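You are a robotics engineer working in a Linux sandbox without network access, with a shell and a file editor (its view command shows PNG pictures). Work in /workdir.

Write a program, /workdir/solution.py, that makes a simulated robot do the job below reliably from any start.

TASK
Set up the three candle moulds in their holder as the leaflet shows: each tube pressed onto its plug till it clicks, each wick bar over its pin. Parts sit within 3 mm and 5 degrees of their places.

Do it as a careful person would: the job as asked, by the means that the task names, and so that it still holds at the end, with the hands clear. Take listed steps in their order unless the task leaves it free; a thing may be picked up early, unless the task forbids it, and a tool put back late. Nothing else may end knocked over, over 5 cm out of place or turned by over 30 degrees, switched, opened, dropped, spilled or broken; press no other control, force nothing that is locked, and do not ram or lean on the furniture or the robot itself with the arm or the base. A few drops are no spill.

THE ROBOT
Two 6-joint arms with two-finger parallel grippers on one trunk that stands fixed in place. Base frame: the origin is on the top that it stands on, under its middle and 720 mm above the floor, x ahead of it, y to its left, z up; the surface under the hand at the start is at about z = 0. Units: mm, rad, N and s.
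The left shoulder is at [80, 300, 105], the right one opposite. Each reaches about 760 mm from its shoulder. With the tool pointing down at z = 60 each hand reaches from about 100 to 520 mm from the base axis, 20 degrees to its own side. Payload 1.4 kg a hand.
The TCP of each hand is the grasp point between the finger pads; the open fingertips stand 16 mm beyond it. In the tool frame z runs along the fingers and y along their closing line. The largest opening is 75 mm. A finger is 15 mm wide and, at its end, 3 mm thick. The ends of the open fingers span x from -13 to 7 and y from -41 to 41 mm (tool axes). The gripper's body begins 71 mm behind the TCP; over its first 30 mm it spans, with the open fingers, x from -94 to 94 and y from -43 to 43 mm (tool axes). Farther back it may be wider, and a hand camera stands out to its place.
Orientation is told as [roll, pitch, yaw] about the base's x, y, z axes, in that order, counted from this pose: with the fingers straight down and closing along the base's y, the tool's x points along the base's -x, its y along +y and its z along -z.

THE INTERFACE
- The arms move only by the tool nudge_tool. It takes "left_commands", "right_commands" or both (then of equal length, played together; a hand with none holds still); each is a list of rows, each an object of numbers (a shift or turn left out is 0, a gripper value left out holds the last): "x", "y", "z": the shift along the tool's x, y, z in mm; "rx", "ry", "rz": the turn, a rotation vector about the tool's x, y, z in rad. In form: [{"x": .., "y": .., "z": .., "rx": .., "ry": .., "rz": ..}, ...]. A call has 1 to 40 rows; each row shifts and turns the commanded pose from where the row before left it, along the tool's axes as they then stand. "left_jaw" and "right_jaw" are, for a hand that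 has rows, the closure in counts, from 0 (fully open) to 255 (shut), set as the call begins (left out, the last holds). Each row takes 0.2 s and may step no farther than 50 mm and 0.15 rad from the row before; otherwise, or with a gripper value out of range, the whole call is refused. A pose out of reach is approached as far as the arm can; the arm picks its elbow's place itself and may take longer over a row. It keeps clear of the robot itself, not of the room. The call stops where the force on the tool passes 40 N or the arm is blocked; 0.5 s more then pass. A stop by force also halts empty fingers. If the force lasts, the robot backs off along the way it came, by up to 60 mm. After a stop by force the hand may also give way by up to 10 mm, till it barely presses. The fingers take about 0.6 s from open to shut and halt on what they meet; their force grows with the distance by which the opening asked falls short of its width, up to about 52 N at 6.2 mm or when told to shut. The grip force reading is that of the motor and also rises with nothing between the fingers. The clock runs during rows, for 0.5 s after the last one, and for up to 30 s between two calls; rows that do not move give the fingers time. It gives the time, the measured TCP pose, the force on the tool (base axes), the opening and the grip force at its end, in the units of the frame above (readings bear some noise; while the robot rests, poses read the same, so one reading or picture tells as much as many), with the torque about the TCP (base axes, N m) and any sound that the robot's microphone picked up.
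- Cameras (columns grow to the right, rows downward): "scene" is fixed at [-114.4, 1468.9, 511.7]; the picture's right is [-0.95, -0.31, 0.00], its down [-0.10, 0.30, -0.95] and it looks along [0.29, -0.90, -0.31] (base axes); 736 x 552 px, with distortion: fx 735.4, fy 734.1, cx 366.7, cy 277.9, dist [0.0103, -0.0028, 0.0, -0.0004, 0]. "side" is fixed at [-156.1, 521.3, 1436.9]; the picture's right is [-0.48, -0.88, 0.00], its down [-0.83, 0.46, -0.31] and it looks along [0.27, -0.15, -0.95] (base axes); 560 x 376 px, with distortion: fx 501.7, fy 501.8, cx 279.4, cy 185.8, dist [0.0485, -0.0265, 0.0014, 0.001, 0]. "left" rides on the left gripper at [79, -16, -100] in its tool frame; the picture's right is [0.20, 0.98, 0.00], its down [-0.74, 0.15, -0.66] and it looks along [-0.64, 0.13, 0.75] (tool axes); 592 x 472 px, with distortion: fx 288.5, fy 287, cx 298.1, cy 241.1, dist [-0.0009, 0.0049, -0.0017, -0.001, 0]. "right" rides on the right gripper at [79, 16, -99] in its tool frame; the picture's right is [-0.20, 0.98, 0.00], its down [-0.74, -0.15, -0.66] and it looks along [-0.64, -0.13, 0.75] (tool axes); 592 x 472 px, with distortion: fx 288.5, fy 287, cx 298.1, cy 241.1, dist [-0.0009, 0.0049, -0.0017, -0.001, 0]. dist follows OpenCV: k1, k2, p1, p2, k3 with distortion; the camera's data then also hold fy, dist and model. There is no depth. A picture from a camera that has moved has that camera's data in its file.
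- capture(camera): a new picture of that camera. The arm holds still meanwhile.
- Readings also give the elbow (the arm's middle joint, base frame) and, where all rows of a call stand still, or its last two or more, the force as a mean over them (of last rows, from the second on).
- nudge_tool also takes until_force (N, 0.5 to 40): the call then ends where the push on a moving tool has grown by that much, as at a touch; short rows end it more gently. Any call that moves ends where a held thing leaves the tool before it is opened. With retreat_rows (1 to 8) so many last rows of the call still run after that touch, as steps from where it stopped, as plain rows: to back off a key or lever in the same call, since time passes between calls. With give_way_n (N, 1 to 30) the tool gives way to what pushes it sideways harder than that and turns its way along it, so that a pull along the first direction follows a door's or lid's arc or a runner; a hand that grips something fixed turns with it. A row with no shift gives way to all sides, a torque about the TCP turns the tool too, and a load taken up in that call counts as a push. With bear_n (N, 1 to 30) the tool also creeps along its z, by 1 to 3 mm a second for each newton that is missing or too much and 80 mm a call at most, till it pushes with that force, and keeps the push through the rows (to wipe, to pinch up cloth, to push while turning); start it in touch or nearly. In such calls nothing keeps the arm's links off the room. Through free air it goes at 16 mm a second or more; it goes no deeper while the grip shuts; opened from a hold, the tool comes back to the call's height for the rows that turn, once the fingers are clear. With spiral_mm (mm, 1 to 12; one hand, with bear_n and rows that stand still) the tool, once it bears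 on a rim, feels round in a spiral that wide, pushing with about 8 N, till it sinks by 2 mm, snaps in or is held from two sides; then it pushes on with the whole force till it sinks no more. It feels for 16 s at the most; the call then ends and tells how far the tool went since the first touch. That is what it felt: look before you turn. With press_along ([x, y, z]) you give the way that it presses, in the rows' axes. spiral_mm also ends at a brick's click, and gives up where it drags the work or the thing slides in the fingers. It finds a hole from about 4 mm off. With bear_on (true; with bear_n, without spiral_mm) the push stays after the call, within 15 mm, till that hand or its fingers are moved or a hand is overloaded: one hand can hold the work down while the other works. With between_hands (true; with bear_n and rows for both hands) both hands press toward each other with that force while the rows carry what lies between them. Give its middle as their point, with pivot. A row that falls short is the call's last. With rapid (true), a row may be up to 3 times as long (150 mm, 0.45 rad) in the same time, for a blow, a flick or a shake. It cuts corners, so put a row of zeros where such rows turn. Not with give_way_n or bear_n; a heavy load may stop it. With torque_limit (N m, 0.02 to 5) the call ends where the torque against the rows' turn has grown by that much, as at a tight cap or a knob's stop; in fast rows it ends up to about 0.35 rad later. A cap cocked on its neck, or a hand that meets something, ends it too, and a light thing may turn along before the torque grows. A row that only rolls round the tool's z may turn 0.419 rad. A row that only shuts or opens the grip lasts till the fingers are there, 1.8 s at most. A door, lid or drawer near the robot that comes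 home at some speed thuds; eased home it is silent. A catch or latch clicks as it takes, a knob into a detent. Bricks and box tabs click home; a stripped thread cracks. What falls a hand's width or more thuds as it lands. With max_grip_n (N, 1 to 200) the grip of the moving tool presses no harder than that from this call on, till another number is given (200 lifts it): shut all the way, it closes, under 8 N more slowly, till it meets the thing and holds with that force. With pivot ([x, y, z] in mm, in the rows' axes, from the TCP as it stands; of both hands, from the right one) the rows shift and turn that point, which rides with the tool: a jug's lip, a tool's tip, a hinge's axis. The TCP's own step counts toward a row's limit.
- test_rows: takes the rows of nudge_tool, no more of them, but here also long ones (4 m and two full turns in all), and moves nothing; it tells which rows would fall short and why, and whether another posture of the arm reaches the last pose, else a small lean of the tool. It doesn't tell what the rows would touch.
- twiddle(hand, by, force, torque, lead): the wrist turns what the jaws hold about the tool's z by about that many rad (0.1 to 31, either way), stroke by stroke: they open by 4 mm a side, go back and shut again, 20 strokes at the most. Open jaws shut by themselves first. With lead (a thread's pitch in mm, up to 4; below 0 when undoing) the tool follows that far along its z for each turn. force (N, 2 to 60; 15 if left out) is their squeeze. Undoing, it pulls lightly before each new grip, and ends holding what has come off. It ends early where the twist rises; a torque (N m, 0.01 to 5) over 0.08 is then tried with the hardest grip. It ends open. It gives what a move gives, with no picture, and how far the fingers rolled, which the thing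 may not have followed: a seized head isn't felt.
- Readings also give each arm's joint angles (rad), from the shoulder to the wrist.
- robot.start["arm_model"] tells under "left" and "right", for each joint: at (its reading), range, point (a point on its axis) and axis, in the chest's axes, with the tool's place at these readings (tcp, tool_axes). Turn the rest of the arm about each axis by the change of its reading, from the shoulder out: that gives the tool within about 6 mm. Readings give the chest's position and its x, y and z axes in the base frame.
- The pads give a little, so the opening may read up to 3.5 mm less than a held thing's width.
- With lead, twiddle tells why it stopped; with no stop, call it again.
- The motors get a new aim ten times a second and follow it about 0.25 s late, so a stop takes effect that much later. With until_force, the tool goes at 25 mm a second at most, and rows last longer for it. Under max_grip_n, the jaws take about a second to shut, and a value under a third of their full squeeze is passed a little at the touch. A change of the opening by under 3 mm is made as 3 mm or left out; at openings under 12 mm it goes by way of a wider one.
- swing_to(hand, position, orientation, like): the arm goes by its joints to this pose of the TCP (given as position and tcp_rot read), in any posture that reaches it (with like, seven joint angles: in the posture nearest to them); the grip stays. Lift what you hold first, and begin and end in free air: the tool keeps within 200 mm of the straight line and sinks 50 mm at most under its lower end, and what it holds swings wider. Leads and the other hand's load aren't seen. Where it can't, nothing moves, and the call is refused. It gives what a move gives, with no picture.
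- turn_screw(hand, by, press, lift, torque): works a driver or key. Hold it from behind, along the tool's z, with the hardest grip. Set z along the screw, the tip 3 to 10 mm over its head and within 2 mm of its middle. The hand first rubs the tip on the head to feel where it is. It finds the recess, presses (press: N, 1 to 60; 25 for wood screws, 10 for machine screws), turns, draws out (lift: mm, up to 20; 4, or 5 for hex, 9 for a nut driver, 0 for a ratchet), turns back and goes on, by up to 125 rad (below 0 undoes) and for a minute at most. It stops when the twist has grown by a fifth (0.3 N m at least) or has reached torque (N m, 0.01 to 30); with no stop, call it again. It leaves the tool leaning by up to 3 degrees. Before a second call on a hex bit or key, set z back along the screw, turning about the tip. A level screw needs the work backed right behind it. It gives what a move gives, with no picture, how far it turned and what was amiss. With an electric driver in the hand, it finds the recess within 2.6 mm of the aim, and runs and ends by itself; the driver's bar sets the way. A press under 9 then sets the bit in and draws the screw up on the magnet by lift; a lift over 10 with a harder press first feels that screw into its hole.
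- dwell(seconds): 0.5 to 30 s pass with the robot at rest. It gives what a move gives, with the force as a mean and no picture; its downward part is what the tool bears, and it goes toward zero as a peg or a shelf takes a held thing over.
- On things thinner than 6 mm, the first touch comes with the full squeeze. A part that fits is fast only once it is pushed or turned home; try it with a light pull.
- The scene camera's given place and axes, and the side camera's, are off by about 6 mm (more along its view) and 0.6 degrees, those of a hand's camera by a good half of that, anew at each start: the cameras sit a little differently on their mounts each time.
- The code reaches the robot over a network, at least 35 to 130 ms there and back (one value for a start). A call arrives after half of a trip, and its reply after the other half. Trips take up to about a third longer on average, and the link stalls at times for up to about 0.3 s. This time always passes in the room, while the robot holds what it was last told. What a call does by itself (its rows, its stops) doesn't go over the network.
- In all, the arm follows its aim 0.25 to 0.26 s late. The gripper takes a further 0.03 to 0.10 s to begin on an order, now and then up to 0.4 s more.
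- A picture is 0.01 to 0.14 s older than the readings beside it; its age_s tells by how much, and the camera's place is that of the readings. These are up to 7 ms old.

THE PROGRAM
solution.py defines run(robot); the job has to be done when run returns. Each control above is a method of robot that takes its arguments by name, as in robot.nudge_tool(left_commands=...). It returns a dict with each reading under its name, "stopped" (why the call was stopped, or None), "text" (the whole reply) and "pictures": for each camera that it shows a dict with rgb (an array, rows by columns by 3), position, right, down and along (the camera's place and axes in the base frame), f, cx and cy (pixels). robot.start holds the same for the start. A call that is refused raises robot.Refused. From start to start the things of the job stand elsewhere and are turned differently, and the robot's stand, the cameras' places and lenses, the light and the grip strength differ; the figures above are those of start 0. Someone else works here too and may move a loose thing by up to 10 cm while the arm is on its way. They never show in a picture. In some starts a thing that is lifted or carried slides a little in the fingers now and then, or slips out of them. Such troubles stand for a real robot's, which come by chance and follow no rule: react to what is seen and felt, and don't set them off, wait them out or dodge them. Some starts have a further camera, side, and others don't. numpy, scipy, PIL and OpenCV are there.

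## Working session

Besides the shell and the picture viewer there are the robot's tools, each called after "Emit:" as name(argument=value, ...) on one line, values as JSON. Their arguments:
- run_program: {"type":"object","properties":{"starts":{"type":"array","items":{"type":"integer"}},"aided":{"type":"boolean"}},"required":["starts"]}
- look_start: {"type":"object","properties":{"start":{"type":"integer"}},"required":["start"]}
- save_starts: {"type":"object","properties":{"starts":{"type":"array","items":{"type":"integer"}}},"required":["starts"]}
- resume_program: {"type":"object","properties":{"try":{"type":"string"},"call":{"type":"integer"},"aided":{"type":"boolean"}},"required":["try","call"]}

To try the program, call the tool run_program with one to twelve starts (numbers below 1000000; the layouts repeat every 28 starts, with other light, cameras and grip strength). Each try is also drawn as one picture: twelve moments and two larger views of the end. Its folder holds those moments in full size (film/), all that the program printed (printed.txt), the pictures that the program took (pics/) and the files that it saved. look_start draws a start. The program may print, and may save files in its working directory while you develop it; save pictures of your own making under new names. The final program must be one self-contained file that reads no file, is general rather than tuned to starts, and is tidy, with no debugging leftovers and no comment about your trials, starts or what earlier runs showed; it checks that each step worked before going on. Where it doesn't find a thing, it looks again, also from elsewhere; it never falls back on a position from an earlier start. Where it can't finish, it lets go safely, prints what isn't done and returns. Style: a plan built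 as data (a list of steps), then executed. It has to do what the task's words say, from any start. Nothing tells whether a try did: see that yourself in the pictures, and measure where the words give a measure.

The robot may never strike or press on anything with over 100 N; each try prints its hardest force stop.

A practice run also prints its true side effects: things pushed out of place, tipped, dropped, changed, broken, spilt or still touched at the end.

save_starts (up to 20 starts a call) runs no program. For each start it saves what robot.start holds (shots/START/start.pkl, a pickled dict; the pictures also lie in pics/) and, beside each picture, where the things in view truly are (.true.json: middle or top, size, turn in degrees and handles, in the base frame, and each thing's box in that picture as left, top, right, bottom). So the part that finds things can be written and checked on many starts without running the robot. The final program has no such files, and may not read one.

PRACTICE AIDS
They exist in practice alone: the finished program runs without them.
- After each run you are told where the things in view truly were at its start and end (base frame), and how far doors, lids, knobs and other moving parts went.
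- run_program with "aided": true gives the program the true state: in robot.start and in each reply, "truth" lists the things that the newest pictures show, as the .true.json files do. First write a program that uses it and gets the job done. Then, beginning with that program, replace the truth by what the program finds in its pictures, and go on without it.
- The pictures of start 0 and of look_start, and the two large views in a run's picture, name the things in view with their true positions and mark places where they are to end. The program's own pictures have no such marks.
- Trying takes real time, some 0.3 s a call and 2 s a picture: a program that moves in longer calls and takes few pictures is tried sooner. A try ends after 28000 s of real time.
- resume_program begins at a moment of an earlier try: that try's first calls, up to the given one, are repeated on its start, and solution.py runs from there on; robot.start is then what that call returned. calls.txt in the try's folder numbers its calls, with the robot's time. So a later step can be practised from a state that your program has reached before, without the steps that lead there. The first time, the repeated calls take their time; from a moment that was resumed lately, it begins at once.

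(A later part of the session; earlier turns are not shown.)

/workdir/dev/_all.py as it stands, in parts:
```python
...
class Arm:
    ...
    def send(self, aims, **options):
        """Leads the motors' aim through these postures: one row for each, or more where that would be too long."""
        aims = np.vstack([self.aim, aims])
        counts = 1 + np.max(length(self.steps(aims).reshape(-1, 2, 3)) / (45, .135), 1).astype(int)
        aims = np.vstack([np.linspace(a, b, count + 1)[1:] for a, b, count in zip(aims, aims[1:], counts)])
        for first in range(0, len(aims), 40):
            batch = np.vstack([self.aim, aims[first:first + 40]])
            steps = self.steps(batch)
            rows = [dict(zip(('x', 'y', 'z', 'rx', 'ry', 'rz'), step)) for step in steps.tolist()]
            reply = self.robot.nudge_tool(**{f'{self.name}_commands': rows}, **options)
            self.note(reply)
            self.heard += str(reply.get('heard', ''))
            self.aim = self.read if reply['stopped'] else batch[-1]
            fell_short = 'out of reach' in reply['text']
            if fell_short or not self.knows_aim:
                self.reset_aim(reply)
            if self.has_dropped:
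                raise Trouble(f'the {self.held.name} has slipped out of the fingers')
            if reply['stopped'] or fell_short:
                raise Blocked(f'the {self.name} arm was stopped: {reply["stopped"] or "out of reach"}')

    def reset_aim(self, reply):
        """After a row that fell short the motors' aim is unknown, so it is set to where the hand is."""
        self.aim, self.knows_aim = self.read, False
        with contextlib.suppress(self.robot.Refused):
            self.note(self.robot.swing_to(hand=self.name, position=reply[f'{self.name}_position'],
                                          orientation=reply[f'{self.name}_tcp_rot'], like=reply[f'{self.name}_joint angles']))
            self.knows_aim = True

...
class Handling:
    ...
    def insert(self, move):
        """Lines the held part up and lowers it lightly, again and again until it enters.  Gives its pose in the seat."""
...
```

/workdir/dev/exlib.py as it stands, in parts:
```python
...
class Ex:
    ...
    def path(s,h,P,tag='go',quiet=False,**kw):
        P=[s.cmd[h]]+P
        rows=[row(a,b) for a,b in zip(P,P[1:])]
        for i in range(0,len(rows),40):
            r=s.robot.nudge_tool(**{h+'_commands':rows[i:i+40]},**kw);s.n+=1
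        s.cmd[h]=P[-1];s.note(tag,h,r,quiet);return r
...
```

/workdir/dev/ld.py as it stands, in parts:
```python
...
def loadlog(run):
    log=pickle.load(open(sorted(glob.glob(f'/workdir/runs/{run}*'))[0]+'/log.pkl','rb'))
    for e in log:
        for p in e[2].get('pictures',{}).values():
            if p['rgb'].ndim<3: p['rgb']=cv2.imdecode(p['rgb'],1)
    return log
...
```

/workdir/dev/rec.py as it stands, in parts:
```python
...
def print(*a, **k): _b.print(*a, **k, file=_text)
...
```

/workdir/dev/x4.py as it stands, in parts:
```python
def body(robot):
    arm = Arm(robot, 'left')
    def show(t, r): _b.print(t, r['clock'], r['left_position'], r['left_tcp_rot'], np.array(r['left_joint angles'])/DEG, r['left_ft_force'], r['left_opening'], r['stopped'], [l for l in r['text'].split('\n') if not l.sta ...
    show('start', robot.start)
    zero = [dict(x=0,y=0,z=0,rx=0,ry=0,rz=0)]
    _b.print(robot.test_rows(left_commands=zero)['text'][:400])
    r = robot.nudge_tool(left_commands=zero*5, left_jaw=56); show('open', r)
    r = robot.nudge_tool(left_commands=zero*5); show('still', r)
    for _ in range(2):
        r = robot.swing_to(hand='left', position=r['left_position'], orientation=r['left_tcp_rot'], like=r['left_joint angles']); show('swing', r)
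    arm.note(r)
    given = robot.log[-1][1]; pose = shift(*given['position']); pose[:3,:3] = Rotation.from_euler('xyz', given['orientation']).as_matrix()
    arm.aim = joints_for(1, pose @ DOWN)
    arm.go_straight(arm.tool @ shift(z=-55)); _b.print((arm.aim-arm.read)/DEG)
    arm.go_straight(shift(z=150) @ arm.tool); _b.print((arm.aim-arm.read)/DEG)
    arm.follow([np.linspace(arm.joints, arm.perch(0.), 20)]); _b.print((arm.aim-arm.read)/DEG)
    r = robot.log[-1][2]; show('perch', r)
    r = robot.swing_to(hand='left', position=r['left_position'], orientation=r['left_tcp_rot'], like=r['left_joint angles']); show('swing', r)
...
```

```bash
cd /workdir; cat src/j_handling.py; cat dev/rec.py dev/x3.py dev/x6.py
```

```text
# ---------------------------------------------------------------- taking and placing parts

NEARLY_KNOWN = np.array([4, 4, 2, .006, .006, .05])
IN_HAND = np.array([3, .4, 3, .008, .05, .008])
SLID = np.array([6, .5, 6, .02, .2, .02])
IN_SEAT = np.array([2, 2, 3, .04, .04, .1])
FEELERS = [(0, 0)] * 3 + [(radius * np.cos(2.4 * k), radius * np.sin(2.4 * k)) for k in range(13) for radius in [.5 * (k + 2) ** .5]]
ROCKING = np.array([turn(Z, angle) @ turn(X, min(1, angle / 1.5, (10 - angle) / 3) * 2.5 * DEG) @ turn(Z, -angle)
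                    for angle in np.linspace(0, 10, 61)])  # a tilt that goes round, under which a disc centres itself in a hole


def mm_deg(pose):  #DBG
    return untwist(pose) * [1, 1, 1, 57.3, 57.3, 57.3]  #DBG


class Handling:
    """Fine moves go by the latest picture, so that what is left of an arm's errors cancels out."""

    def __init__(self, survey):
        self.survey, self.scene, self.planner = survey, survey.scene, Planner(survey.scene)
        self.last_stand = {}  # for each part, the arm that last let go of it, and its posture afterwards

    def see(self, shot, thing, pose, spread=NEARLY_KNOWN, about=None):
        """Where a shot shows a thing, or a stack, that should be close to this pose."""
        held = shot.arm.held
        others = self.scene.solids(getattr(thing, 'things', [thing])) + (held.solids_at(shot.tool @ held.grip) if held else [])
        frame = shift(*(pose if about is None else about)[:3, 3])
        fit = shot.best_fit(thing, pose, spread, others, frame)
        print('    see', thing.name, round(fit.support, 2), round(fit.merit, 1), mm_deg(inverse(frame) @ fit.pose @ inverse(pose) @ frame))  #DBG
        if not fit.is_good:
            raise Trouble(f'the {thing.name} is not seen where it should be')
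        return fit.pose

    def see_held(self, shot):
        """Finds how the part sits between the fingers.  That it has slid down or swung is believed only on good grounds."""
        part, others = shot.arm.held, self.scene.solids()
        pose = shot.tool @ part.grip
        fit = shot.best_fit(part, pose, IN_HAND, others, shot.tool)
        print('    held', part.name, round(fit.support, 2), round(fit.merit, 1), mm_deg(inverse(shot.tool) @ fit.pose @ inverse(part.grip)))  #DBG
        if fit.support < .85:
            down = shot.tool[:3, [X, Z]] @ -shot.tool[Z, [X, Z]]
            fits = [shot.fit(part, shift(*drop * down) @ pose, IN_HAND, others, shot.tool, (5, 3, 2)) for drop in range(5, 41, 5)]
            slid = max(fits + [shot.best_fit(part, pose, SLID, others, shot.tool)], key=lambda each: each.merit)
            fit = slid if slid.merit > fit.merit + 1.8 * fit.is_good else fit
            if fit is slid: print('    held slid', round(fit.support, 2), round(fit.merit, 1), mm_deg(inverse(shot.tool) @ fit.pose @ inverse(part.grip)))  #DBG
        if not fit.is_good:
            raise Trouble(f'the {part.name} is not seen in the hand')
        part.grip = inverse(shot.tool) @ fit.pose

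    def grasp(self, part, move):
        """Closes the fingers on a part.  If it is not where it was, they draw back and it counts as lost."""
        scene, arm, pose, hold = self.scene, move.arm, move.source.pose, move.source.askew @ move.hold
        spread = IN_SEAT if self.planner.is_near_seat(part, pose) else PROPPED / 2 if part.is_propped(pose) else NEARLY_KNOWN
        ready = pose @ hold @ shift(z=-part.back_off)
        scene.travel(arm, arm.joints_for(ready))
        arm.heard = ''
        arm.set_jaws(move.source.opening)
        try:
            for gap in (18, 0):
                pose = self.see(scene.shoot(arm), part, pose, spread)
                if part.stray(move.source.pose, pose) > 20:
                    raise Trouble(f'the {part.name} has moved')
                arm.go_straight(pose @ hold @ shift(z=-gap))
                arm.settle(pose @ hold @ shift(z=-gap), 1.5)
            arm.set_jaws(0)
            print('    opening', arm.opening, 'grip', arm.robot.log[-1][2][arm.name + '_gripper_force'])  #DBG
            if not max(move.width - 5, 1) < arm.opening < move.width + 2:
                raise Trouble(f'the fingers have missed the {part.name}')
        except Trouble:
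            arm.set_jaws(move.source.opening)
            arm.go_straight(ready)
            self.survey.lose(part, pose[:3, 3], scene.shoot(arm))
            raise
        arm.held, arm.held_width, part.grip = part, arm.opening, inverse(move.hold)
        part.grip[[X, Z], 3] = (inverse(arm.tool) @ pose @ move.source.askew)[[X, Z], 3]

    def carry(self, arm, stop):
        """Takes the held part to over a stop.  If it slides in the fingers, the move is made to suit."""
        part, move = arm.held, None
        for _ in range(4):
            self.see_held(self.scene.shoot(arm))
            if move and part.stray(part.grip, inverse(move.hold)) < 5:
                return move
            move = self.planner.move_as_held(arm, [stop])
            self.scene.travel(arm, arm.joints_for(shift(z=move.stop.lift) @ move.target.pose @ move.hold))
        raise Trouble(f'the {part.name} keeps sliding in the fingers')

    def let_go(self, move, pose):
        arm, part = move.arm, move.arm.held
        part.pose = pose
        arm.release(move.target.opening)
        arm.go_straight(arm.tool @ shift(z=-part.back_off))
        self.last_stand[part] = arm, arm.joints

    def put_down(self, move):
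        arm, part = move.arm, move.arm.held
        goal = move.target.pose @ inverse(part.grip)
        arm.go_straight(shift(z=7) @ goal)
        arm.settle(shift(z=7) @ goal, 1.5)
        arm.go_straight(shift(z=-1.5) @ goal, 4., learn=False)
        self.let_go(move, part.rested(arm.tool @ part.grip))

    def pick_up(self, part, goals):
        """Makes sure of a part and lifts it, in a hold that suits the way to one of these stops.  Gives the move."""
        planner = self.planner
        move = planner.next_move(part, goals)
        if not planner.is_near_seat(part, part.pose):
            with planner.heeding(move.arm, move.source.pose @ move.hold):
                self.survey.inspect(part, move.arm, move.arm.joints_for(move.source.pose @ move.hold @ shift(z=-55)))
            move = planner.next_move(part, goals)
        print(len(self.scene.robot.log), 'move', part.name, move.arm.name, 'w', move.width, 'hold', move.hold[:3, 3], round(np.arcsin(-move.hold[2, 0]) / DEG), 'from', part.pose[:3, 3], 'to', move.stop.pose[:3, 3], move.stop.is_seat, self.planner.debug)  #DBG
        lift = planner.source(part).lift
        with planner.heeding(move.arm, move.source.pose @ move.hold):
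            self.grasp(part, move)
            move.arm.go_straight(shift(z=lift) @ move.arm.tool, 14.)
        return move

    def bring(self, part, goals):
        """Takes a part, by way of the table if need be, until it hangs over one of these stops."""
        for _ in range(5):
            move = self.pick_up(part, goals)
            with self.planner.heeding(move.arm, move.target.pose @ move.hold):
                move = self.carry(move.arm, move.stop)
                if any(move.stop is goal for goal in goals):
                    return move
                self.put_down(move)
        raise Trouble(f'the {part.name} does not get to its place')

    def set_aside(self, part):
        with contextlib.suppress(NoWay):
            self.put_down(self.bring(part, self.planner.open_stops(part)))

    def keep_within_reach(self, part):
        """Moves a part into the open if it would be hard to take once the parts before it stand in the holder."""
        self.survey.search()
        with self.scene.foreseeing(part):
            later = self.planner.effort(part)
        if later > 14 and self.planner.effort(part) < later - 4:
            self.set_aside(part)

    def uncover(self, part):
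        """Moves the loose parts away that keep the fingers from this one."""
        scene, effort = self.scene, self.planner.effort(part)
        near = [other for other in scene.parts if other is not part and not other.is_seated and apart(other.pose, part.pose) < 170]
        near.sort(key=lambda other: apart(other.pose, part.pose))
        for count in range(1, len(near) + 1) if effort > 25 else ():
            with scene.supposing(dict.fromkeys(near[:count])):
                helps = self.planner.effort(part) < effort - 10
            if helps:
                for other in near[:count]:
                    self.set_aside(other)
                return

    def insert(self, move):
        """Lines the held part up and lowers it lightly, again and again until it enters.  Gives its pose in the seat."""
        arm, part = move.arm, move.arm.held
        seat, seen = shift(z=-part.release) @ move.target.pose, self.scene.holder.pose
        for offset in FEELERS:
            arm.go_straight(shift(*offset, part.entry + 6) @ seat @ inverse(part.grip), 15.)
            shot = self.scene.shoot(arm)
            self.see_held(shot)
            seen = self.see(shot, part.base, seen, about=seat @ part.tip)
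            seat = shift(*(seen @ part.seat @ part.tip - seat @ part.tip)[:3, 3]) @ seat
            goal = shift(*offset) @ seat @ inverse(part.grip)
            arm.settle(shift(z=part.entry + 5) @ goal, .8, part.grip @ part.tip)
            print('    hover', (arm.tool @ part.grip @ part.tip - seat @ part.tip)[:3, 3])  #DBG
            arm.go_straight(shift(z=part.entry - 6) @ goal, 3., learn=False)
            print(len(self.scene.robot.log), '   tap', np.round(offset, 1), (arm.tool @ part.grip @ part.tip - seat @ part.tip)[:3, 3], 'entry', part.entry, arm.force)  #DBG
            if length((arm.tool @ part.grip @ part.tip - seat @ part.tip)[:2, 3]) > 12:
                raise Blocked(f'the {part.name} is pushed aside')
            if height(arm, seat) < part.entry - 2.5:
                return shift(*offset) @ seat
        raise Trouble(f'the {part.name} does not go in')

    def lower(self, arm, seat):
        """Lowers the held part into its seat.  If it catches on the way, it is eased up and set down a little aside."""
        part = arm.held
        goal, hold = shift(z=part.release - 1.5) @ seat, inverse(part.grip)
        for offset in FEELERS[2:8]:
            arm.go_straight(shift(*offset) @ goal @ hold, 4., learn=False)
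            print('    down', (arm.tool @ part.grip - seat)[:3, 3], arm.force)  #DBG
            if part.ledge:
                arm.go_through(goal @ ROCKING @ hold, 6., learn=False)
                print('    down rocked', (arm.tool @ part.grip - seat)[:3, 3], arm.force)  #DBG
            if height(arm, seat) < part.release + 1.9:
                return
            arm.go_straight(shift(z=height(arm, seat) - part.release + 4) @ goal @ hold, 4., learn=False)

    def press(self, move, seat):
        """Aims below the seat by as much as the joints give under a growing force along the tube, and lets go after the click.

        An arm that ends a call far behind its aim counts as blocked, so the firmest pushes are eased within their call.
        """
        arm, tube = move.arm, move.arm.held
        joints = arm.joints_for(shift(z=-height(arm, seat)) @ arm.tool)
        rest, give = arm.read_joints(joints), arm.give(joints, seat[:3, 3])
        lasting = 0
        with contextlib.suppress(Trouble):
            for force in np.arange(4, min(37, .38 / length(give)), 4):
                is_last, before, lasting = 'snap' in arm.heard, lasting, min(force, .2 / length(give))
                forces = np.r_[np.arange(before + 1.5, force, 1.5), [force] * 2, np.arange(force, lasting, -2), lasting]
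                arm.send(rest + np.outer(forces, give))
                print(len(self.scene.robot.log), '   press', round(force), mm_deg(inverse(shift(*seat[:3, 3])) @ arm.tool @ arm.held.grip @ inverse(seat) @ shift(*seat[:3, 3])), arm.force, arm.heard)  #DBG
                if is_last or length(arm.force) > 33:
                    break
        arm.send(np.linspace(arm.aim, rest, 8)[1:])
        tube.has_clicked |= 'snap' in arm.heard
        self.let_go(move, shift(z=0 if tube.has_clicked else 2.5) @ self.scene.seat(tube))

    def check(self, part, *shots):
        """Makes sure that a part sits well on its base; in doubt it is looked at from elsewhere too."""
        scene, offsets = self.scene, []
        part.pose = scene.seat(part)
        for shot in itertools.chain(shots, (self.survey.look_at(part, *self.last_stand[part]) for _ in range(3))):
            with contextlib.suppress(Trouble):
                seat = self.see(shot, part.base, scene.holder.pose, about=part.pose) @ part.seat
                if apart(seat, part.pose) > 12:
                    continue
                offsets.append(untwist(inverse(seat) @ self.see(shot, part, seat, IN_SEAT)))
                print('  check', part.name, mm_deg(twist(offsets[-1])))  #DBG
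                if part.sits_well(np.median(offsets, 0)):
                    part.is_seated = True
                    return
        part.upset()
        if offsets:
            part.pose, part.is_seated = part.pose @ twist(np.median(offsets, 0)), False
        else:
            self.survey.lose(part, part.pose[:3, 3], shot)
        raise Trouble(f'the {part.name} does not sit as it should')

    def install(self, part):
        """Puts a plug or a bar in its place."""
        self.survey.search()
        self.uncover(part)
        move = self.bring(part, [self.planner.seat(part)])
        with self.planner.heeding(move.arm, move.target.pose @ move.hold):
            self.lower(move.arm, self.insert(move))
        self.let_go(move, self.scene.seat(part))
        self.check(part, self.scene.shoot(move.arm))

    def install_tube(self, tube):
        """Sets a tube on its plug and presses it.  If it does not click, it is gripped from above and pressed again."""
        self.survey.search()
        for _ in range(3):
            is_on_plug = tube.stray(tube.pose, self.scene.seat(tube)) < 12
            if is_on_plug:
                move = self.planner.move_to_press(tube)
            else:
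                tube.has_clicked = False
                self.uncover(tube)
                move = self.bring(tube, [self.planner.seat(tube)])
            with self.planner.heeding(move.arm, move.target.pose @ move.hold):
                if is_on_plug:
                    self.grasp(tube, move)
                self.press(move, self.scene.seat(tube) if is_on_plug else self.insert(move))
            if tube.has_clicked:
                break
        self.check(tube, self.scene.shoot(move.arm))

    def confirm(self, bar):
        """Looks at a finished mould once more, and puts its bar right if it has been disturbed."""
        if bar.is_seated:
            self.check(bar)
        else:
            self.install(bar)

    def clear_hands(self):
        for arm in sorted(self.scene.arms, key=lambda arm: arm.is_home):
            self.scene.send_home(arm)

    def empty_hands(self):
        """After trouble: what is still held is put on the table, and what has fallen counts as lost."""
        for arm in self.scene.arms:
            if arm.held:
                arm.note(self.scene.robot.dwell(seconds=2))
                if not arm.has_dropped:
                    self.unload(arm)
            if arm.held:
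                part, arm.held = arm.held, None
                part.upset()
                self.survey.lose(part, (arm.tool @ part.grip)[:3, 3])
                arm.set_jaws(arm.held_width + 10)

    def unload(self, arm):
        """Puts the held part on a free spot of the table, or else down where it is."""
        scene, part = self.scene, arm.held
        with contextlib.suppress(Trouble):
            self.see_held(scene.shoot(arm))
        if self.planner.is_near_seat(part, arm.tool @ part.grip) and height(arm, scene.seat(part)) < part.lift:
            with contextlib.suppress(Blocked):
                arm.go_straight(shift(z=part.lift - height(arm, scene.seat(part))) @ arm.tool)
        pose = arm.tool @ part.grip
        as_it_hangs = part.resting(shift(*-pose[:3, 3]) @ pose)
        for rests in (part.rests, [as_it_hangs]) if (pose - as_it_hangs)[Z, 3] > 5 else ():
            with contextlib.suppress(NoWay):
                move = self.planner.move_as_held(arm, sum(self.planner.table_stops(part, rests), []))
                with self.planner.heeding(arm, move.target.pose @ move.hold):
                    scene.travel(arm, arm.joints_for(shift(z=move.stop.lift) @ move.target.pose @ move.hold))
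                    with contextlib.suppress(Trouble):
                        self.see_held(scene.shoot(arm))
                    if rests is not part.rests:
                        part.upset()
                    return self.put_down(move)
        self.leave(arm)

    def leave(self, arm):
        """Lowers the held part as far as there is room under it, and lets go."""
        part = arm.held
        poses = shift(z=-np.arange(0, 500, 2.)) @ arm.tool
        joints = arm.joints_for(poses)
        room = self.scene.clearance(arm, np.nan_to_num(joints), arm.opening, part.spheres(part.grip))
        lowest = max(0, np.argmax((room < min(room[0], -2) - 1) | (arm.slack(joints) < 0)) - 1)
        with contextlib.suppress(Blocked):
            arm.go_straight(poses[lowest], 6., learn=False)
        part.upset()
        self.survey.lose(part, (arm.tool @ part.grip)[:3, 3])
        arm.release(arm.held_width + 16)
        arm.go_straight(arm.tool @ shift(z=-part.back_off))


def height(arm, seat):
    """How far the held part is above a pose."""
    return (arm.tool @ arm.held.grip - seat)[Z, 3]


# ---- development only: records every call
import pickle as _pickle, traceback as _tb, time as _time, builtins as _b, io as _io
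np.set_printoptions(precision=2, suppress=True, linewidth=180)
_text = _io.StringIO()
def print(*a, **k): _b.print(*a, **k, file=_text)
class Recorder:
    def __init__(s, robot): s.robot, s.start, s.Refused, s.log, s.truth = robot, robot.start, robot.Refused, [('start', {}, robot.start)], robot.start.get('truth')
    def __getattr__(s, name):
        def call(**kw):
            r = getattr(s.robot, name)(**kw); s.log.append((name, kw, r))
            if r.get('truth'): s.truth = r['truth']
            if r.get('stopped'): print('   [call %d stopped: %s]' % (len(s.log) - 1, r['stopped'][:100]))
            return r
        return call
def recorded(body):
    def run(robot):
        rec = Recorder(robot); t = _time.process_time()
        try: body(rec)
        except Exception: _b.print(_tb.format_exc()[-900:])
        open('dbg.txt', 'w').write(_text.getvalue())
        for line in _text.getvalue().splitlines():
            if 'Trouble' in line: _b.print(line.split()[0], line.split('": ')[-1][:90])
            elif line.startswith(('Not done', 'The three')): _b.print(line[:70])
        _b.print('cpu', round(_time.process_time() - t))
        for e in rec.log:
            for p in e[2].get('pictures', {}).values(): p['rgb'] = cv2.imencode('.png', p['rgb'])[1]
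        _pickle.dump(rec.log, open('log.pkl', 'wb'))
    return run
body=run
run=recorded(body)
# development only: lets some parts fall on purpose, to practise the recovery
_send = Arm.send
_state = {}
def _dropping(arm, aims, **options):
    part = arm.held
    if not _state:
        r = _state['rng'] = np.random.default_rng(int(abs(arm.robot.start['left_position'][0]) * 1000))
        _state['todo'] = {f'{r.choice(["stout", "middle", "slim"])} tube': r.integers(2), **{f'{n} bar': 0 for n in r.choice(['long', 'middle', 'short'], 2, replace=False)}}
    if part is not None and not options and len(aims) > 15 and part.name in _state['todo'] and not (part.name.endswith('tube') and part.has_clicked) and _state.get('carrying'):
        _state['todo'][part.name] -= 1
        if _state['todo'][part.name] < 0:
            del _state['todo'][part.name]
            k = _state['rng'].integers(3, len(aims) - 4 if part.name.endswith('tube') else min(len(aims) - 4, 16))
            _send(arm, aims[:k])
            _b.print('DROP', len(arm.robot.log), part.name, (arm.tool @ part.grip)[:3, 3].round())
            print('DROP', len(arm.robot.log), part.name, (arm.tool @ part.grip)[:3, 3].round())
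            _send(arm, aims[k:k + 3], **{f'{arm.name}_jaw': int(max(0, 255 * (1 - (arm.held_width + 7) / 75)))})
            _send(arm, np.tile(arm.aim, (5, 1)), **{f'{arm.name}_jaw': 255})
            return _send(arm, aims[k + 3:])
    return _send(arm, aims, **options)
Arm.send = _dropping
_travel = Scene.travel
def _travelling(self, arm, goal):
    _state['carrying'] = bool(_state) or _state.clear()
    try: _travel(self, arm, goal)
    finally: _state['carrying'] = False
Scene.travel = _travelling
body = run
run = recorded(body)
```

```bash
cd /workdir; cat dev/ed.py dev/ld.py; cat dev/p2.py; grep -n -B6 "out of reach" runs/028_start55/dbg.txt runs/028_start61/dbg.txt | cut -c1-220
```

```text
def sub(p,old,new,n=1):
    p='/workdir/src/'+p;s=open(p).read()
    assert s.count(old)==n,(p,s.count(old),old)
    open(p,'w').write(s.replace(old,new))
def block(p,start,end,new):
    p='/workdir/src/'+p;s=open(p).read()
    a=s.index(start);b=s.index(end,a+1) if end else len(s)
    open(p,'w').write(s[:a]+new+s[b:])
import glob,os,pickle,json,sys,time
_src=''.join(open(f).read() for f in sorted(glob.glob('/workdir/src/*.py')))
open('/workdir/dev/_all.py','w').write(_src)
import _all as S
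from _all import *
np.set_printoptions(precision=2,suppress=True,linewidth=180)
STARTS=[s for s in sorted(int(x) for x in os.listdir('/workdir/shots')) if os.path.exists(f'/workdir/shots/{s}/start.pkl')]
def start(s): return pickle.load(open(f'/workdir/shots/{s}/start.pkl','rb'))
def truth(s):
    t={}
    for f in glob.glob(f'/workdir/shots/{s}/pics/000_*.true.json'):
        for x in json.load(open(f))['things']: t[x['name']]=x
    return t
def save(f,im): cv2.imwrite(f,np.ascontiguousarray(im[...,::-1]))
def sheet(ims,cols,w=None):
    ims=list(ims)
    if w: ims=[cv2.resize(i,(w,int(i.shape[0]*w/i.shape[1])),interpolation=cv2.INTER_AREA if w<i.shape[1] else cv2.INTER_CUBIC) for i in ims]
    H=max(i.shape[0] for i in ims);W=max(i.shape[1] for i in ims)
    ims=[cv2.copyMakeBorder(i,0,H-i.shape[0],0,W-i.shape[1],0) for i in ims]
    while len(ims)%cols: ims.append(np.zeros_like(ims[0]))
    return np.vstack([np.hstack(ims[i:i+cols]) for i in range(0,len(ims),cols)])
def label(im,t):
    im=np.ascontiguousarray(im);cv2.putText(im,str(t),(3,16),0,.55,(0,0,0),3);cv2.putText(im,str(t),(3,16),0,.55,(255,255,0),1);return im
def loadlog(run):
    log=pickle.load(open(sorted(glob.glob(f'/workdir/runs/{run}*'))[0]+'/log.pkl','rb'))
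    for e in log:
        for p in e[2].get('pictures',{}).values():
            if p['rgb'].ndim<3: p['rgb']=cv2.imdecode(p['rgb'],1)
    return log
class End(BaseException): pass
class Replay:
    class Refused(Exception): pass
    def __init__(s,run,stop=10**9): s.log=loadlog(run);s.start=s.log[0][2];s.i=0;s.stop=stop;s.truth=s.start.get('truth')
    def __getattr__(s,name):
        def call(**kw):
            s.i+=1
            if s.i>=min(len(s.log),s.stop): raise End()
            n,k,r=s.log[s.i]
            if n!=name or set(k)!=set(kw): print('replay diverged at',s.i,n,list(k),name,list(kw));raise End()
            return r
        return call
def overlay(shot,items,k=2,mask=True):
    im=cv2.resize(shot.rgb,None,fx=k,fy=k,interpolation=cv2.INTER_CUBIC)
    if mask: cv2.drawContours(im,[c*k for c in cv2.findContours(shot.free,cv2.RETR_LIST,cv2.CHAIN_APPROX_NONE)[0]],-1,(0,0,255),1)
    for thing,pose,*rest in items:
        sm=shot.visible_edges(thing,pose,rest[0] if rest else ())
        for u in shot.project(apply(pose,sm[:,0])): cv2.circle(im,tuple(np.round((u+.5)*k-.5).astype(int).tolist()),1 if k>1 else 0,(0,255,255),-1)
    return im
class Still:
    def __init__(s,log): s.start=log[0][2];s.reply=None
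    def capture(s,camera): return s.reply
def shots_from(run):
    """scene, survey with all the pictures of a logged run, not yet calibrated"""
    log=loadlog(run);robot=Still(log);scene=Scene(robot);sv=Survey(scene)
    for i,(n,k,r) in enumerate(log[1:],1):
        if n=='capture':
            robot.reply=r;arm=[a for a in scene.arms if a.name==k['camera']]
            sv.shots.append(scene.shoot(arm[0] if arm else k['camera']));sv.shots[-1].call=i
        elif 'left_position' in r:
            for a in scene.arms: a.note(r)
    return scene,sv
def calibrated(run,n=99):
    scene,sv=shots_from(run);c=sv.calibration;sv.shots=sv.shots[:n]
    allshots=sv.shots;sv.shots=[s for s in allshots if not s.arm]+[s for a in scene.arms for s in [s for s in allshots if s.arm is a][:4]]
    for a in scene.arms: c.fit_mount(a,sv.shots_of(a))
    sv.find_furniture();sv.shots=allshots
    for a in scene.arms:
        for sh in sv.shots_of(a): c.sight_holder(sh)
        c.review(a)
    sv.find_furniture()
    for a in scene.arms: sv.choose_home(a)
    return scene,sv
TN={'slim plug':'slim mould plug','middle plug':'middle mould plug','stout plug':'stout mould plug','slim tube':'slim mould tube','middle tube':'middle mould tube','stout tube':'stout mould tube','short bar':'short wick bar','middle bar':'middle wick bar','long bar':'long wick bar'}
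def scene_from_layout(run):
    d=pickle.load(open(f'/workdir/runs/{run}/layout.pkl','rb'));s=int(run.split('start')[1])
    scene=Scene(Still([(0,0,start(s))]))
    for t in [scene.holder,scene.leaflet]+scene.parts: t.pose=d[t.name]
    scene.table=Solid(*d['table']);scene.walls=[Solid(*w) for w in d['walls']]
    sv=Survey(scene)
    for a in scene.arms: sv.choose_home(a)
    return scene
def true_pose(part,x):
    c=x['centre'];yaw=x['yaw']*DEG
    if isinstance(part,Tube): return shift(c[0],c[1])@turn(Z,yaw)@part.rests[int(x['tilt']>45)]
    return shift(c[0],c[1])@turn(Z,yaw)
def scene_from_truth(s):
    h=pickle.load(open('/workdir/dev/holders.pkl','rb'))[s];t=truth(s)
    if s==19: h=shift(372,186)@turn(Z,45*DEG)
    if s in (5,7,12,21): h=shift(*h[:2,3])@turn(Z,47*DEG)
    if s==3: h=shift(*h[:2,3])@turn(Z,-2*DEG)
    if s==6: h=shift(281,-254)@turn(Z,90*DEG)
    scene=Scene(Still([(0,0,start(s))]));scene.holder.pose=h
    scene.leaflet.pose=shift(*t['leaflet']['centre'][:2])@turn(Z,t['leaflet']['yaw']*DEG) if 'leaflet' in t else h@shift(200,-310)@turn(Z,np.pi)
    scene.table=box((-620,-447,-50),(611,397,0)).at(h);scene.walls=[box((-2e3,y,-1e3),(2e3,y+500,2e3)).at(h) for y in (-447-530,397+30)]
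    for p in scene.parts: p.pose=true_pose(p,t[TN[p.name]])
    sv=Survey(scene)
    for a in scene.arms: sv.choose_home(a)
    return scene
LAYOUTS=[s for s in STARTS if s not in (28,29)]
_h=Holder();_pl=[Plug(m,_h) for m in MOULDS];_tb=[Tube(p) for p in _pl];_br=[Bar(p,t) for p,t in zip(_pl,_tb)]
THINGS={(t.name,False):t for t in _pl+_tb+_br};THINGS.update({(t.base.name,True):t.base for t in _pl+_tb+_br})
def load_cases(*runs): return [c for r in runs or ('*',) for f in sorted(glob.glob(f'/workdir/cases/{r}.pkl')) for c in pickle.load(open(f,'rb'))]
def case_shot(c):
    k=c['shot'];s=Shot(dict(rgb=cv2.imdecode(c['png'],1),f=k['focal'][0],fy=k['focal'][1],cx=k['centre'][0],cy=k['centre'][1],dist=k['distortion']),k['pose'])
    s.free=cv2.imdecode(c['free'],0);s.tool=k['tool'];s.opening=k['opening'];s.arm=True
    return s,THINGS[c['name'],c['stack']],[Solid(*o) for o in c['others']]
def case_pic(c,pose,text='',w=560,k=2):
    s,t,o=case_shot(c);im=cv2.resize(s.rgb,None,fx=k,fy=k,interpolation=cv2.INTER_CUBIC);px=s.project(apply(pose,s.visible_edges(t,pose,o)[:,0]))
    for u in px: cv2.circle(im,tuple(np.round((u+.5)*k-.5).astype(int).tolist()),1,(0,255,255),-1)
    if len(px):
        mid=(px.min(0)+px.max(0))/2;r=int(max(np.ptp(px,axis=0).max()/2+25,70)*k);im=cv2.getRectSubPix(im,(2*r,2*r),tuple((mid*k).tolist()))
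    return label(cv2.resize(im,(w,w),interpolation=cv2.INTER_AREA if im.shape[0]>w else cv2.INTER_CUBIC),f"{c['run'][4:]} {c['call']} {c['name']} {text}")
def load_finds(*runs): return [c for r in runs or ('*',) for f in sorted(glob.glob(f'/workdir/finds/{r}.pkl')) for c in pickle.load(open(f,'rb'))]
def find_case(c):
    scene=Scene(Still([(0,0,start(0))]));sv=Survey(scene);scene.table=Solid(*c['table']);sv.clue=c['clue']
    for t in [scene.holder,scene.leaflet]+scene.parts:
        t.pose,t.is_seated,up=c['state'][t.name]
        if up: t.upset()
    for x in c['shots']:
        k=x['shot'];s=Shot(dict(rgb=cv2.imdecode(x['png'],1),f=k['focal'][0],fy=k['focal'][1],cx=k['centre'][0],cy=k['centre'][1],dist=k['distortion']),k['pose'])
        s.free=cv2.imdecode(x['free'],0);s.tool=k['tool'];s.opening=k['opening'];s.arm=scene.arms[0];sv.shots.append(s)
    return scene,sv
from ld import *
from multiprocessing import Pool
# planner on fallen parts: p2.py kind count
def tilt(m): return np.arcsin(-m.hold[2,0])/DEG
def desc(m): return f"{m.arm.name[0]}w{m.width:.0f}t{tilt(m):.0f}/{np.arcsin(-(m.source.pose@m.hold)[2,0])/DEG:.0f}>{np.arcsin(-(m.target.pose@m.hold)[2,0])/DEG:.0f}"+('*' if not np.allclose(m.source.askew,np.eye(4)) else '')
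def scenario(kind,seed):
    rng=np.random.default_rng(seed);s=LAYOUTS[seed%len(LAYOUTS)];scene=scene_from_truth(s)
    p=getattr(scene,kind)[seed%3];p.upset()
    for q in scene.parts[:scene.parts.index(p)]: q.pose=scene.seat(q);q.is_seated=True
    a,b=p.pose[:2,3],scene.seat(p)[:2,3];k=rng.choice({'bars':[1,2,1,2,1,2,0,5],'plugs':[1],'tubes':[1]}[kind])
    while True:
        pose=shift(*(a+rng.uniform(0,.9)*(b-a)+rng.normal(size=2)*40))@turn(Z,rng.uniform(0,6.3))@p.rests[k]
        sp=p.spheres(pose)
        if min((o.distance(sp[:,:3])-sp[:,3]).min() for o in scene.solids([p])+MAST+FEET)>0 and scene.table.distance(pose[:3,3]*[1,1,0])<1: break
    p.pose=pose
    return s,scene,p,k
def one(arg):
    s,scene,p,k=scenario(*arg);pl=Planner(scene);T=time.time();out=[];cost=None;at=p.pose[:2,3].round();e=pl.effort(p)
    for _ in range(5):
        try: m=pl.next_move(p,[pl.seat(p)])
        except Trouble: out.append('FAIL');break
        cost=cost or pl.debug[0];out.append(desc(m));p.pose=p.rested(m.stop.pose)
        if m.stop.is_seat: break
    return f'{arg[1]} L{s} {p.name} rest{k} {at} e{e:.0f} c{cost} ({time.time()-T:.0f}s) '+' '.join(out)
if __name__=='__main__':
    with Pool(2) as pool:
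        for r in pool.imap(one,[(sys.argv[1],k) for k in (range(int(sys.argv[2])) if len(sys.argv)==3 else map(int,sys.argv[2:]))]): print(r,flush=True)
runs/028_start55/dbg.txt-151-    held long bar 0.86 9.0 [ 0.31 -0.12  0.1  -0.06 -0.   -0.11]
runs/028_start55/dbg.txt-152-DROP 350 long bar [ 141. -476.  130.]
runs/028_start55/dbg.txt-153-352 Trouble in the step "lay the long bar over its pin": the long bar has slipped out of the fingers
runs/028_start55/dbg.txt-154-   missing ['long bar']
runs/028_start55/dbg.txt-155-    inspect long bar [('long bar', 0.64), ('long bar', 0.76), ('long bar', 0.6), ('long bar', 0.31), ('long bar', 0.41), ('long bar', 0.62), ('middle bar', 0.56), ('short bar', 0.55)] [-0.87 
runs/028_start55/dbg.txt-156-359 move long bar right w 10.0 hold [  9.64 -11.49  12.  ] 0 from [ 132.84 -462.      7.  ] to [ 320. -540.   37.] False (54, 21)
runs/028_start55/dbg.txt:157:361 Trouble in the step "lay the long bar over its pin": the right arm was stopped: out of reach
runs/028_start55/dbg.txt-158-    inspect long bar [('long bar', 0.63), ('long bar', 0.76), ('long bar', 0.62), ('long bar', 0.49), ('long bar', 0.48), ('long bar', 0.6), ('middle bar', 0.51), ('short bar', 0.55)] [-0.48 
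runs/028_start55/dbg.txt-159-363 move long bar right w 10.0 hold [  8.17 -12.58  12.  ] 0 from [ 132.36 -461.83    7.  ] to [300. 180.  37.] False (68, 35)
runs/028_start55/dbg.txt:160:365 Trouble in the step "lay the long bar over its pin": the right arm was stopped: out of reach
--
runs/028_start61/dbg.txt-69-DROP 193 stout tube [351. 211. 137.]
runs/028_start61/dbg.txt-70-195 Trouble in the step "press the stout tube onto its plug": the stout tube has slipped out of the fingers
runs/028_start61/dbg.txt-71-   missing ['stout tube']
runs/028_start61/dbg.txt-72-    inspect stout tube [('stout tube', 0.9), ('middle tube', 0.55), ('slim tube', 0.46)] [0.51 2.31]
runs/028_start61/dbg.txt-73-203 move stout tube right w 56.0 hold [2.68 0.   7.97] -42 from [271.65 208.01  28.  ] to [ 360. -100.   35.] False (31, 15)
runs/028_start61/dbg.txt-74-    see stout tube 0.88 15.8 [-0.26  0.09  2.33 -0.    0.16 -0.18]
runs/028_start61/dbg.txt:75:211 Trouble in the step "press the stout tube onto its plug": the right arm was stopped: out of reach
```

```bash
cd /workdir; tail -60 runs/028_start61/dbg.txt | cut -c1-200
```

```text
    held short bar 0.79 4.0 [-0.52  0.07 -1.22 -0.1  -3.42 -0.  ]
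    held short bar 0.78 2.8 [ 0.58 -0.11  0.79 -0.23  2.92  0.01]
    see slim tube 0.88 10.8 [ 4.01  2.51  0.13 -0.91  1.59 -0.  ]
    hover [-0.44 -0.27 28.98]
579    tap [0 0] [ 0.1   0.4  18.49] entry 24.0 [ 2.7 -2.6  2. ]
    down [ 2.74 -1.26  8.86] [ 2.8 -3.2  3.7]
    down [ 4.5  -0.86  8.81] [ 3.3 -3.4  3.9]
    down [ 1.81 -0.12  8.52] [ 3.4 -2.7  4.3]
    down [ 4.52 -1.89  9.2 ] [ 1.1 -0.5  5.2]
    down [ 4.33 -0.56  9.11] [ 2.2 -1.5  2.7]
    down [ 1.99 -1.55  8.48] [ 4.  -3.3  4.6]
    see slim tube 0.74 7.6 [ 1.23 -0.61  0.08 -0.25  0.01 -0.  ]
    see short bar 0.74 3.3 [ 0.41  2.64  6.49 -0.34  0.67  3.27]
  check short bar [2.15 1.54 6.5  0.23 0.7  3.27]
    see slim tube 0.89 10.6 [ 0.78  1.94 -0.17 -0.06 -0.1  -0.  ]
    see short bar 0.52 1.9 [ 1.13  1.19  6.03  0.12 -0.49 -0.42]
    see slim tube 0.89 13.8 [ 0.53  0.66  0.11 -0.32  0.07  0.  ]
    see short bar 0.54 2.4 [ 0.84  1.34  5.82  0.94  0.24 -0.15]
  check short bar [ 1.52  0.32  5.83  0.83 -0.5  -0.15]
    see slim tube 0.84 14.3 [ 0.03 -0.8   0.19 -0.26  0.1   0.  ]
    see short bar 0.49 1.0 [ 1.27  1.72  5.84  0.64 -0.16 -0.57]
601 Trouble in the step "lay the short bar over its pin": the short bar does not sit as it should
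601 move short bar left w 54.0 hold [-0.   -5.   20.66] 30 from [466.63 215.34 156.17] to [466.01 213.38 153.  ] True (20, 20)
    see short bar 0.55 1.8 [ 1.76 -2.72 -1.18 -2.04 -6.42 -5.13]
607 Trouble in the step "lay the short bar over its pin": the short bar is not seen where it should be
    on base short bar 0.46 0.9 [ 1.03  2.67  3.39  1.23  1.85 -2.34]
   missing ['short bar']
    on base short bar 0.63 3.0 [ 2.52 -1.92  4.2   1.17 -1.09 -0.2 ]
   missing ['short bar']
    on base short bar 0.63 3.3 [ 2.99 -4.56  5.63  2.14 -0.71  0.29]
   missing ['short bar']
    on base short bar 0 -inf [ 0. -0.  0.  0.  0. -0.]
   missing ['short bar']
    on base short bar 0 -inf [ 0. -0.  0.  0.  0. -0.]
   missing ['short bar']
    on base short bar 0.9 5.0 [-1.06 -1.13  1.11  0.13  5.66 -0.58]
617 move short bar left w 54.0 hold [-0.   -5.74 20.19] 35 from [466.07 211.83 151.11] to [466.01 213.38 153.  ] True (21, 21)
    see short bar 0.45 0.3 [-0.85 -1.1  -0.49  3.12 -1.48  4.22]
623 Trouble in the step "lay the short bar over its pin": the short bar is not seen where it should be
    on base short bar 0.56 3.0 [-3.09  5.91  4.75  1.25  0.97 -2.58]
   missing ['short bar']
    on base short bar 0.83 3.4 [ 4.53 -6.09  4.24  0.03 -0.36  0.89]
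   missing ['short bar']
    on base short bar 0.67 3.2 [ 9.3   1.21  1.84  0.65  2.2  -0.6 ]
   missing ['short bar']
    on base short bar 0 -inf [ 0. -0.  0.  0.  0. -0.]
    inspect short bar [('short bar', 0.37), ('short bar', 0.32), ('short bar', 0.2), ('short bar', 0.13), ('short bar', 0.2), ('short bar', 0.4), ('short bar', 0.6), ('short bar', 0.52), ('short bar',
634 move short bar right w 14.0 hold [ 7.39  0.   20.61] 45 from [295.23  51.91  49.68] to [ 220. -140.    0.] False (46, 26)
    see short bar 0.67 3.4 [ 4.13 -2.12 -1.44 -5.12 -0.52 -0.6 ]
    see short bar 0.96 0.5 [ -1.     0.51 -18.23   5.57  10.06  -1.03]
643 Trouble in the step "lay the short bar over its pin": the short bar is not seen where it should be
   missing ['short bar']
   missing ['short bar']
    inspect short bar [] [0. 0.]
   missing ['short bar']
   missing ['short bar']
657 move short bar left w 54.0 hold [-0.   -5.   20.66] 30 from [518.61 283.28   0.  ] to [466.01 213.38 153.  ] True (22, 22)
    see short bar 0.18 -6.4 [ 2.78 -1.99  3.52  0.01  0.1   3.37]
663 Trouble in the step "lay the short bar over its pin": the short bar is not seen where it should be
Not done: lay the short bar over its pin; check the stout mould; check the middle mould; check the slim mould
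```

```bash
cd /workdir; cat > /tmp/o.py <<'E'
import sys;sys.path.insert(0,'/workdir/dev')
from ld import *
for run in sys.argv[1:]:
    log=loadlog(run)
    for i,(n,k,r) in enumerate(log):
        if 'out of reach' in r.get('text',''):
            name='left' if 'left_commands' in k else 'right'
            print(run,i,n,len(k[name+'_commands']),r['text'][:420].replace('\n',' | '))
            print('  before',np.degrees(log[i-1][2][name+'_joint angles']) if name+'_joint angles' in log[i-1][2] else None, log[i-1][0])
            print('  after',np.degrees(r[name+'_joint angles']))
E
OMP_NUM_THREADS=1 python3 /tmp/o.py 028_start55 028_start61; grep -l "out of reach" runs/02[3-8]*/dbg.txt
```

```text
028_start55 359 nudge_tool 6 clock: 829.5 | left_position: [151.9, 464.6, 241.6] | left_tcp_rot: [0.012, -0.457, 1.04] | left_ft_force: [0.2, 0.6, 0.4] | left_torque: [0.01, -0.02, 0.04] | left_opening: 69.2 | left_gripper_force: 0.0 | left_joint angles: [-1.051, -0.44, 0.0, 1.698, 1.428, 1.578, -0.01] | left_elbow: [13.9, 220.0, 344.0] | right_position: [120.7, -466.8, 49.3] | right_tcp_rot: [-0.04, 0.74, -3.096] | right_ft_force: [-0.7, -0.8, 2.2] | right_torque: [-0
  before None capture
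  after [-114.88    3.09    0.    139.92   62.22   54.6    53.57]
028_start55 363 nudge_tool 6 clock: 875.1 | left_position: [151.9, 464.5, 241.5] | left_tcp_rot: [0.012, -0.457, 1.04] | left_ft_force: [0.8, 0.0, 0.0] | left_torque: [-0.02, -0.05, 0.01] | left_opening: 69.2 | left_gripper_force: 0.1 | left_joint angles: [-1.051, -0.44, 0.0, 1.698, 1.428, 1.58, -0.01] | left_elbow: [13.9, 220.0, 344.0] | right_position: [120.6, -463.4, 51.9] | right_tcp_rot: [-0.04, 0.595, -3.081] | right_ft_force: [0.2, 0.5, 1.7] | right_torque: [0.0
  before None capture
  after [-110.98   -4.53    0.    140.09   62.4    60.39   59.99]
028_start61 206 nudge_tool 6 clock: 488.9 | left_position: [153.8, 469.5, 240.1] | left_tcp_rot: [0.017, -0.461, 1.047] | left_ft_force: [1.3, 0.2, 1.8] | left_torque: [-0.04, 0.01, 0.02] | left_opening: 74.8 | left_gripper_force: 0.1 | left_joint angles: [-1.052, -0.429, 0.0, 1.7, 1.41, 1.587, -0.005] | left_elbow: [15.0, 221.9, 345.2] | right_position: [232.5, 207.3, 66.7] | right_tcp_rot: [0.393, -0.826, -0.215] | right_ft_force: [-0.4, -5.2, 0.0] | right_torque: [-
  before None capture
  after [ 80.5   38.62   0.    75.    37.18 134.07  70.82]
runs/023_start32/dbg.txt
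runs/023_start35/dbg.txt
runs/028_start55/dbg.txt
runs/028_start61/dbg.txt
```

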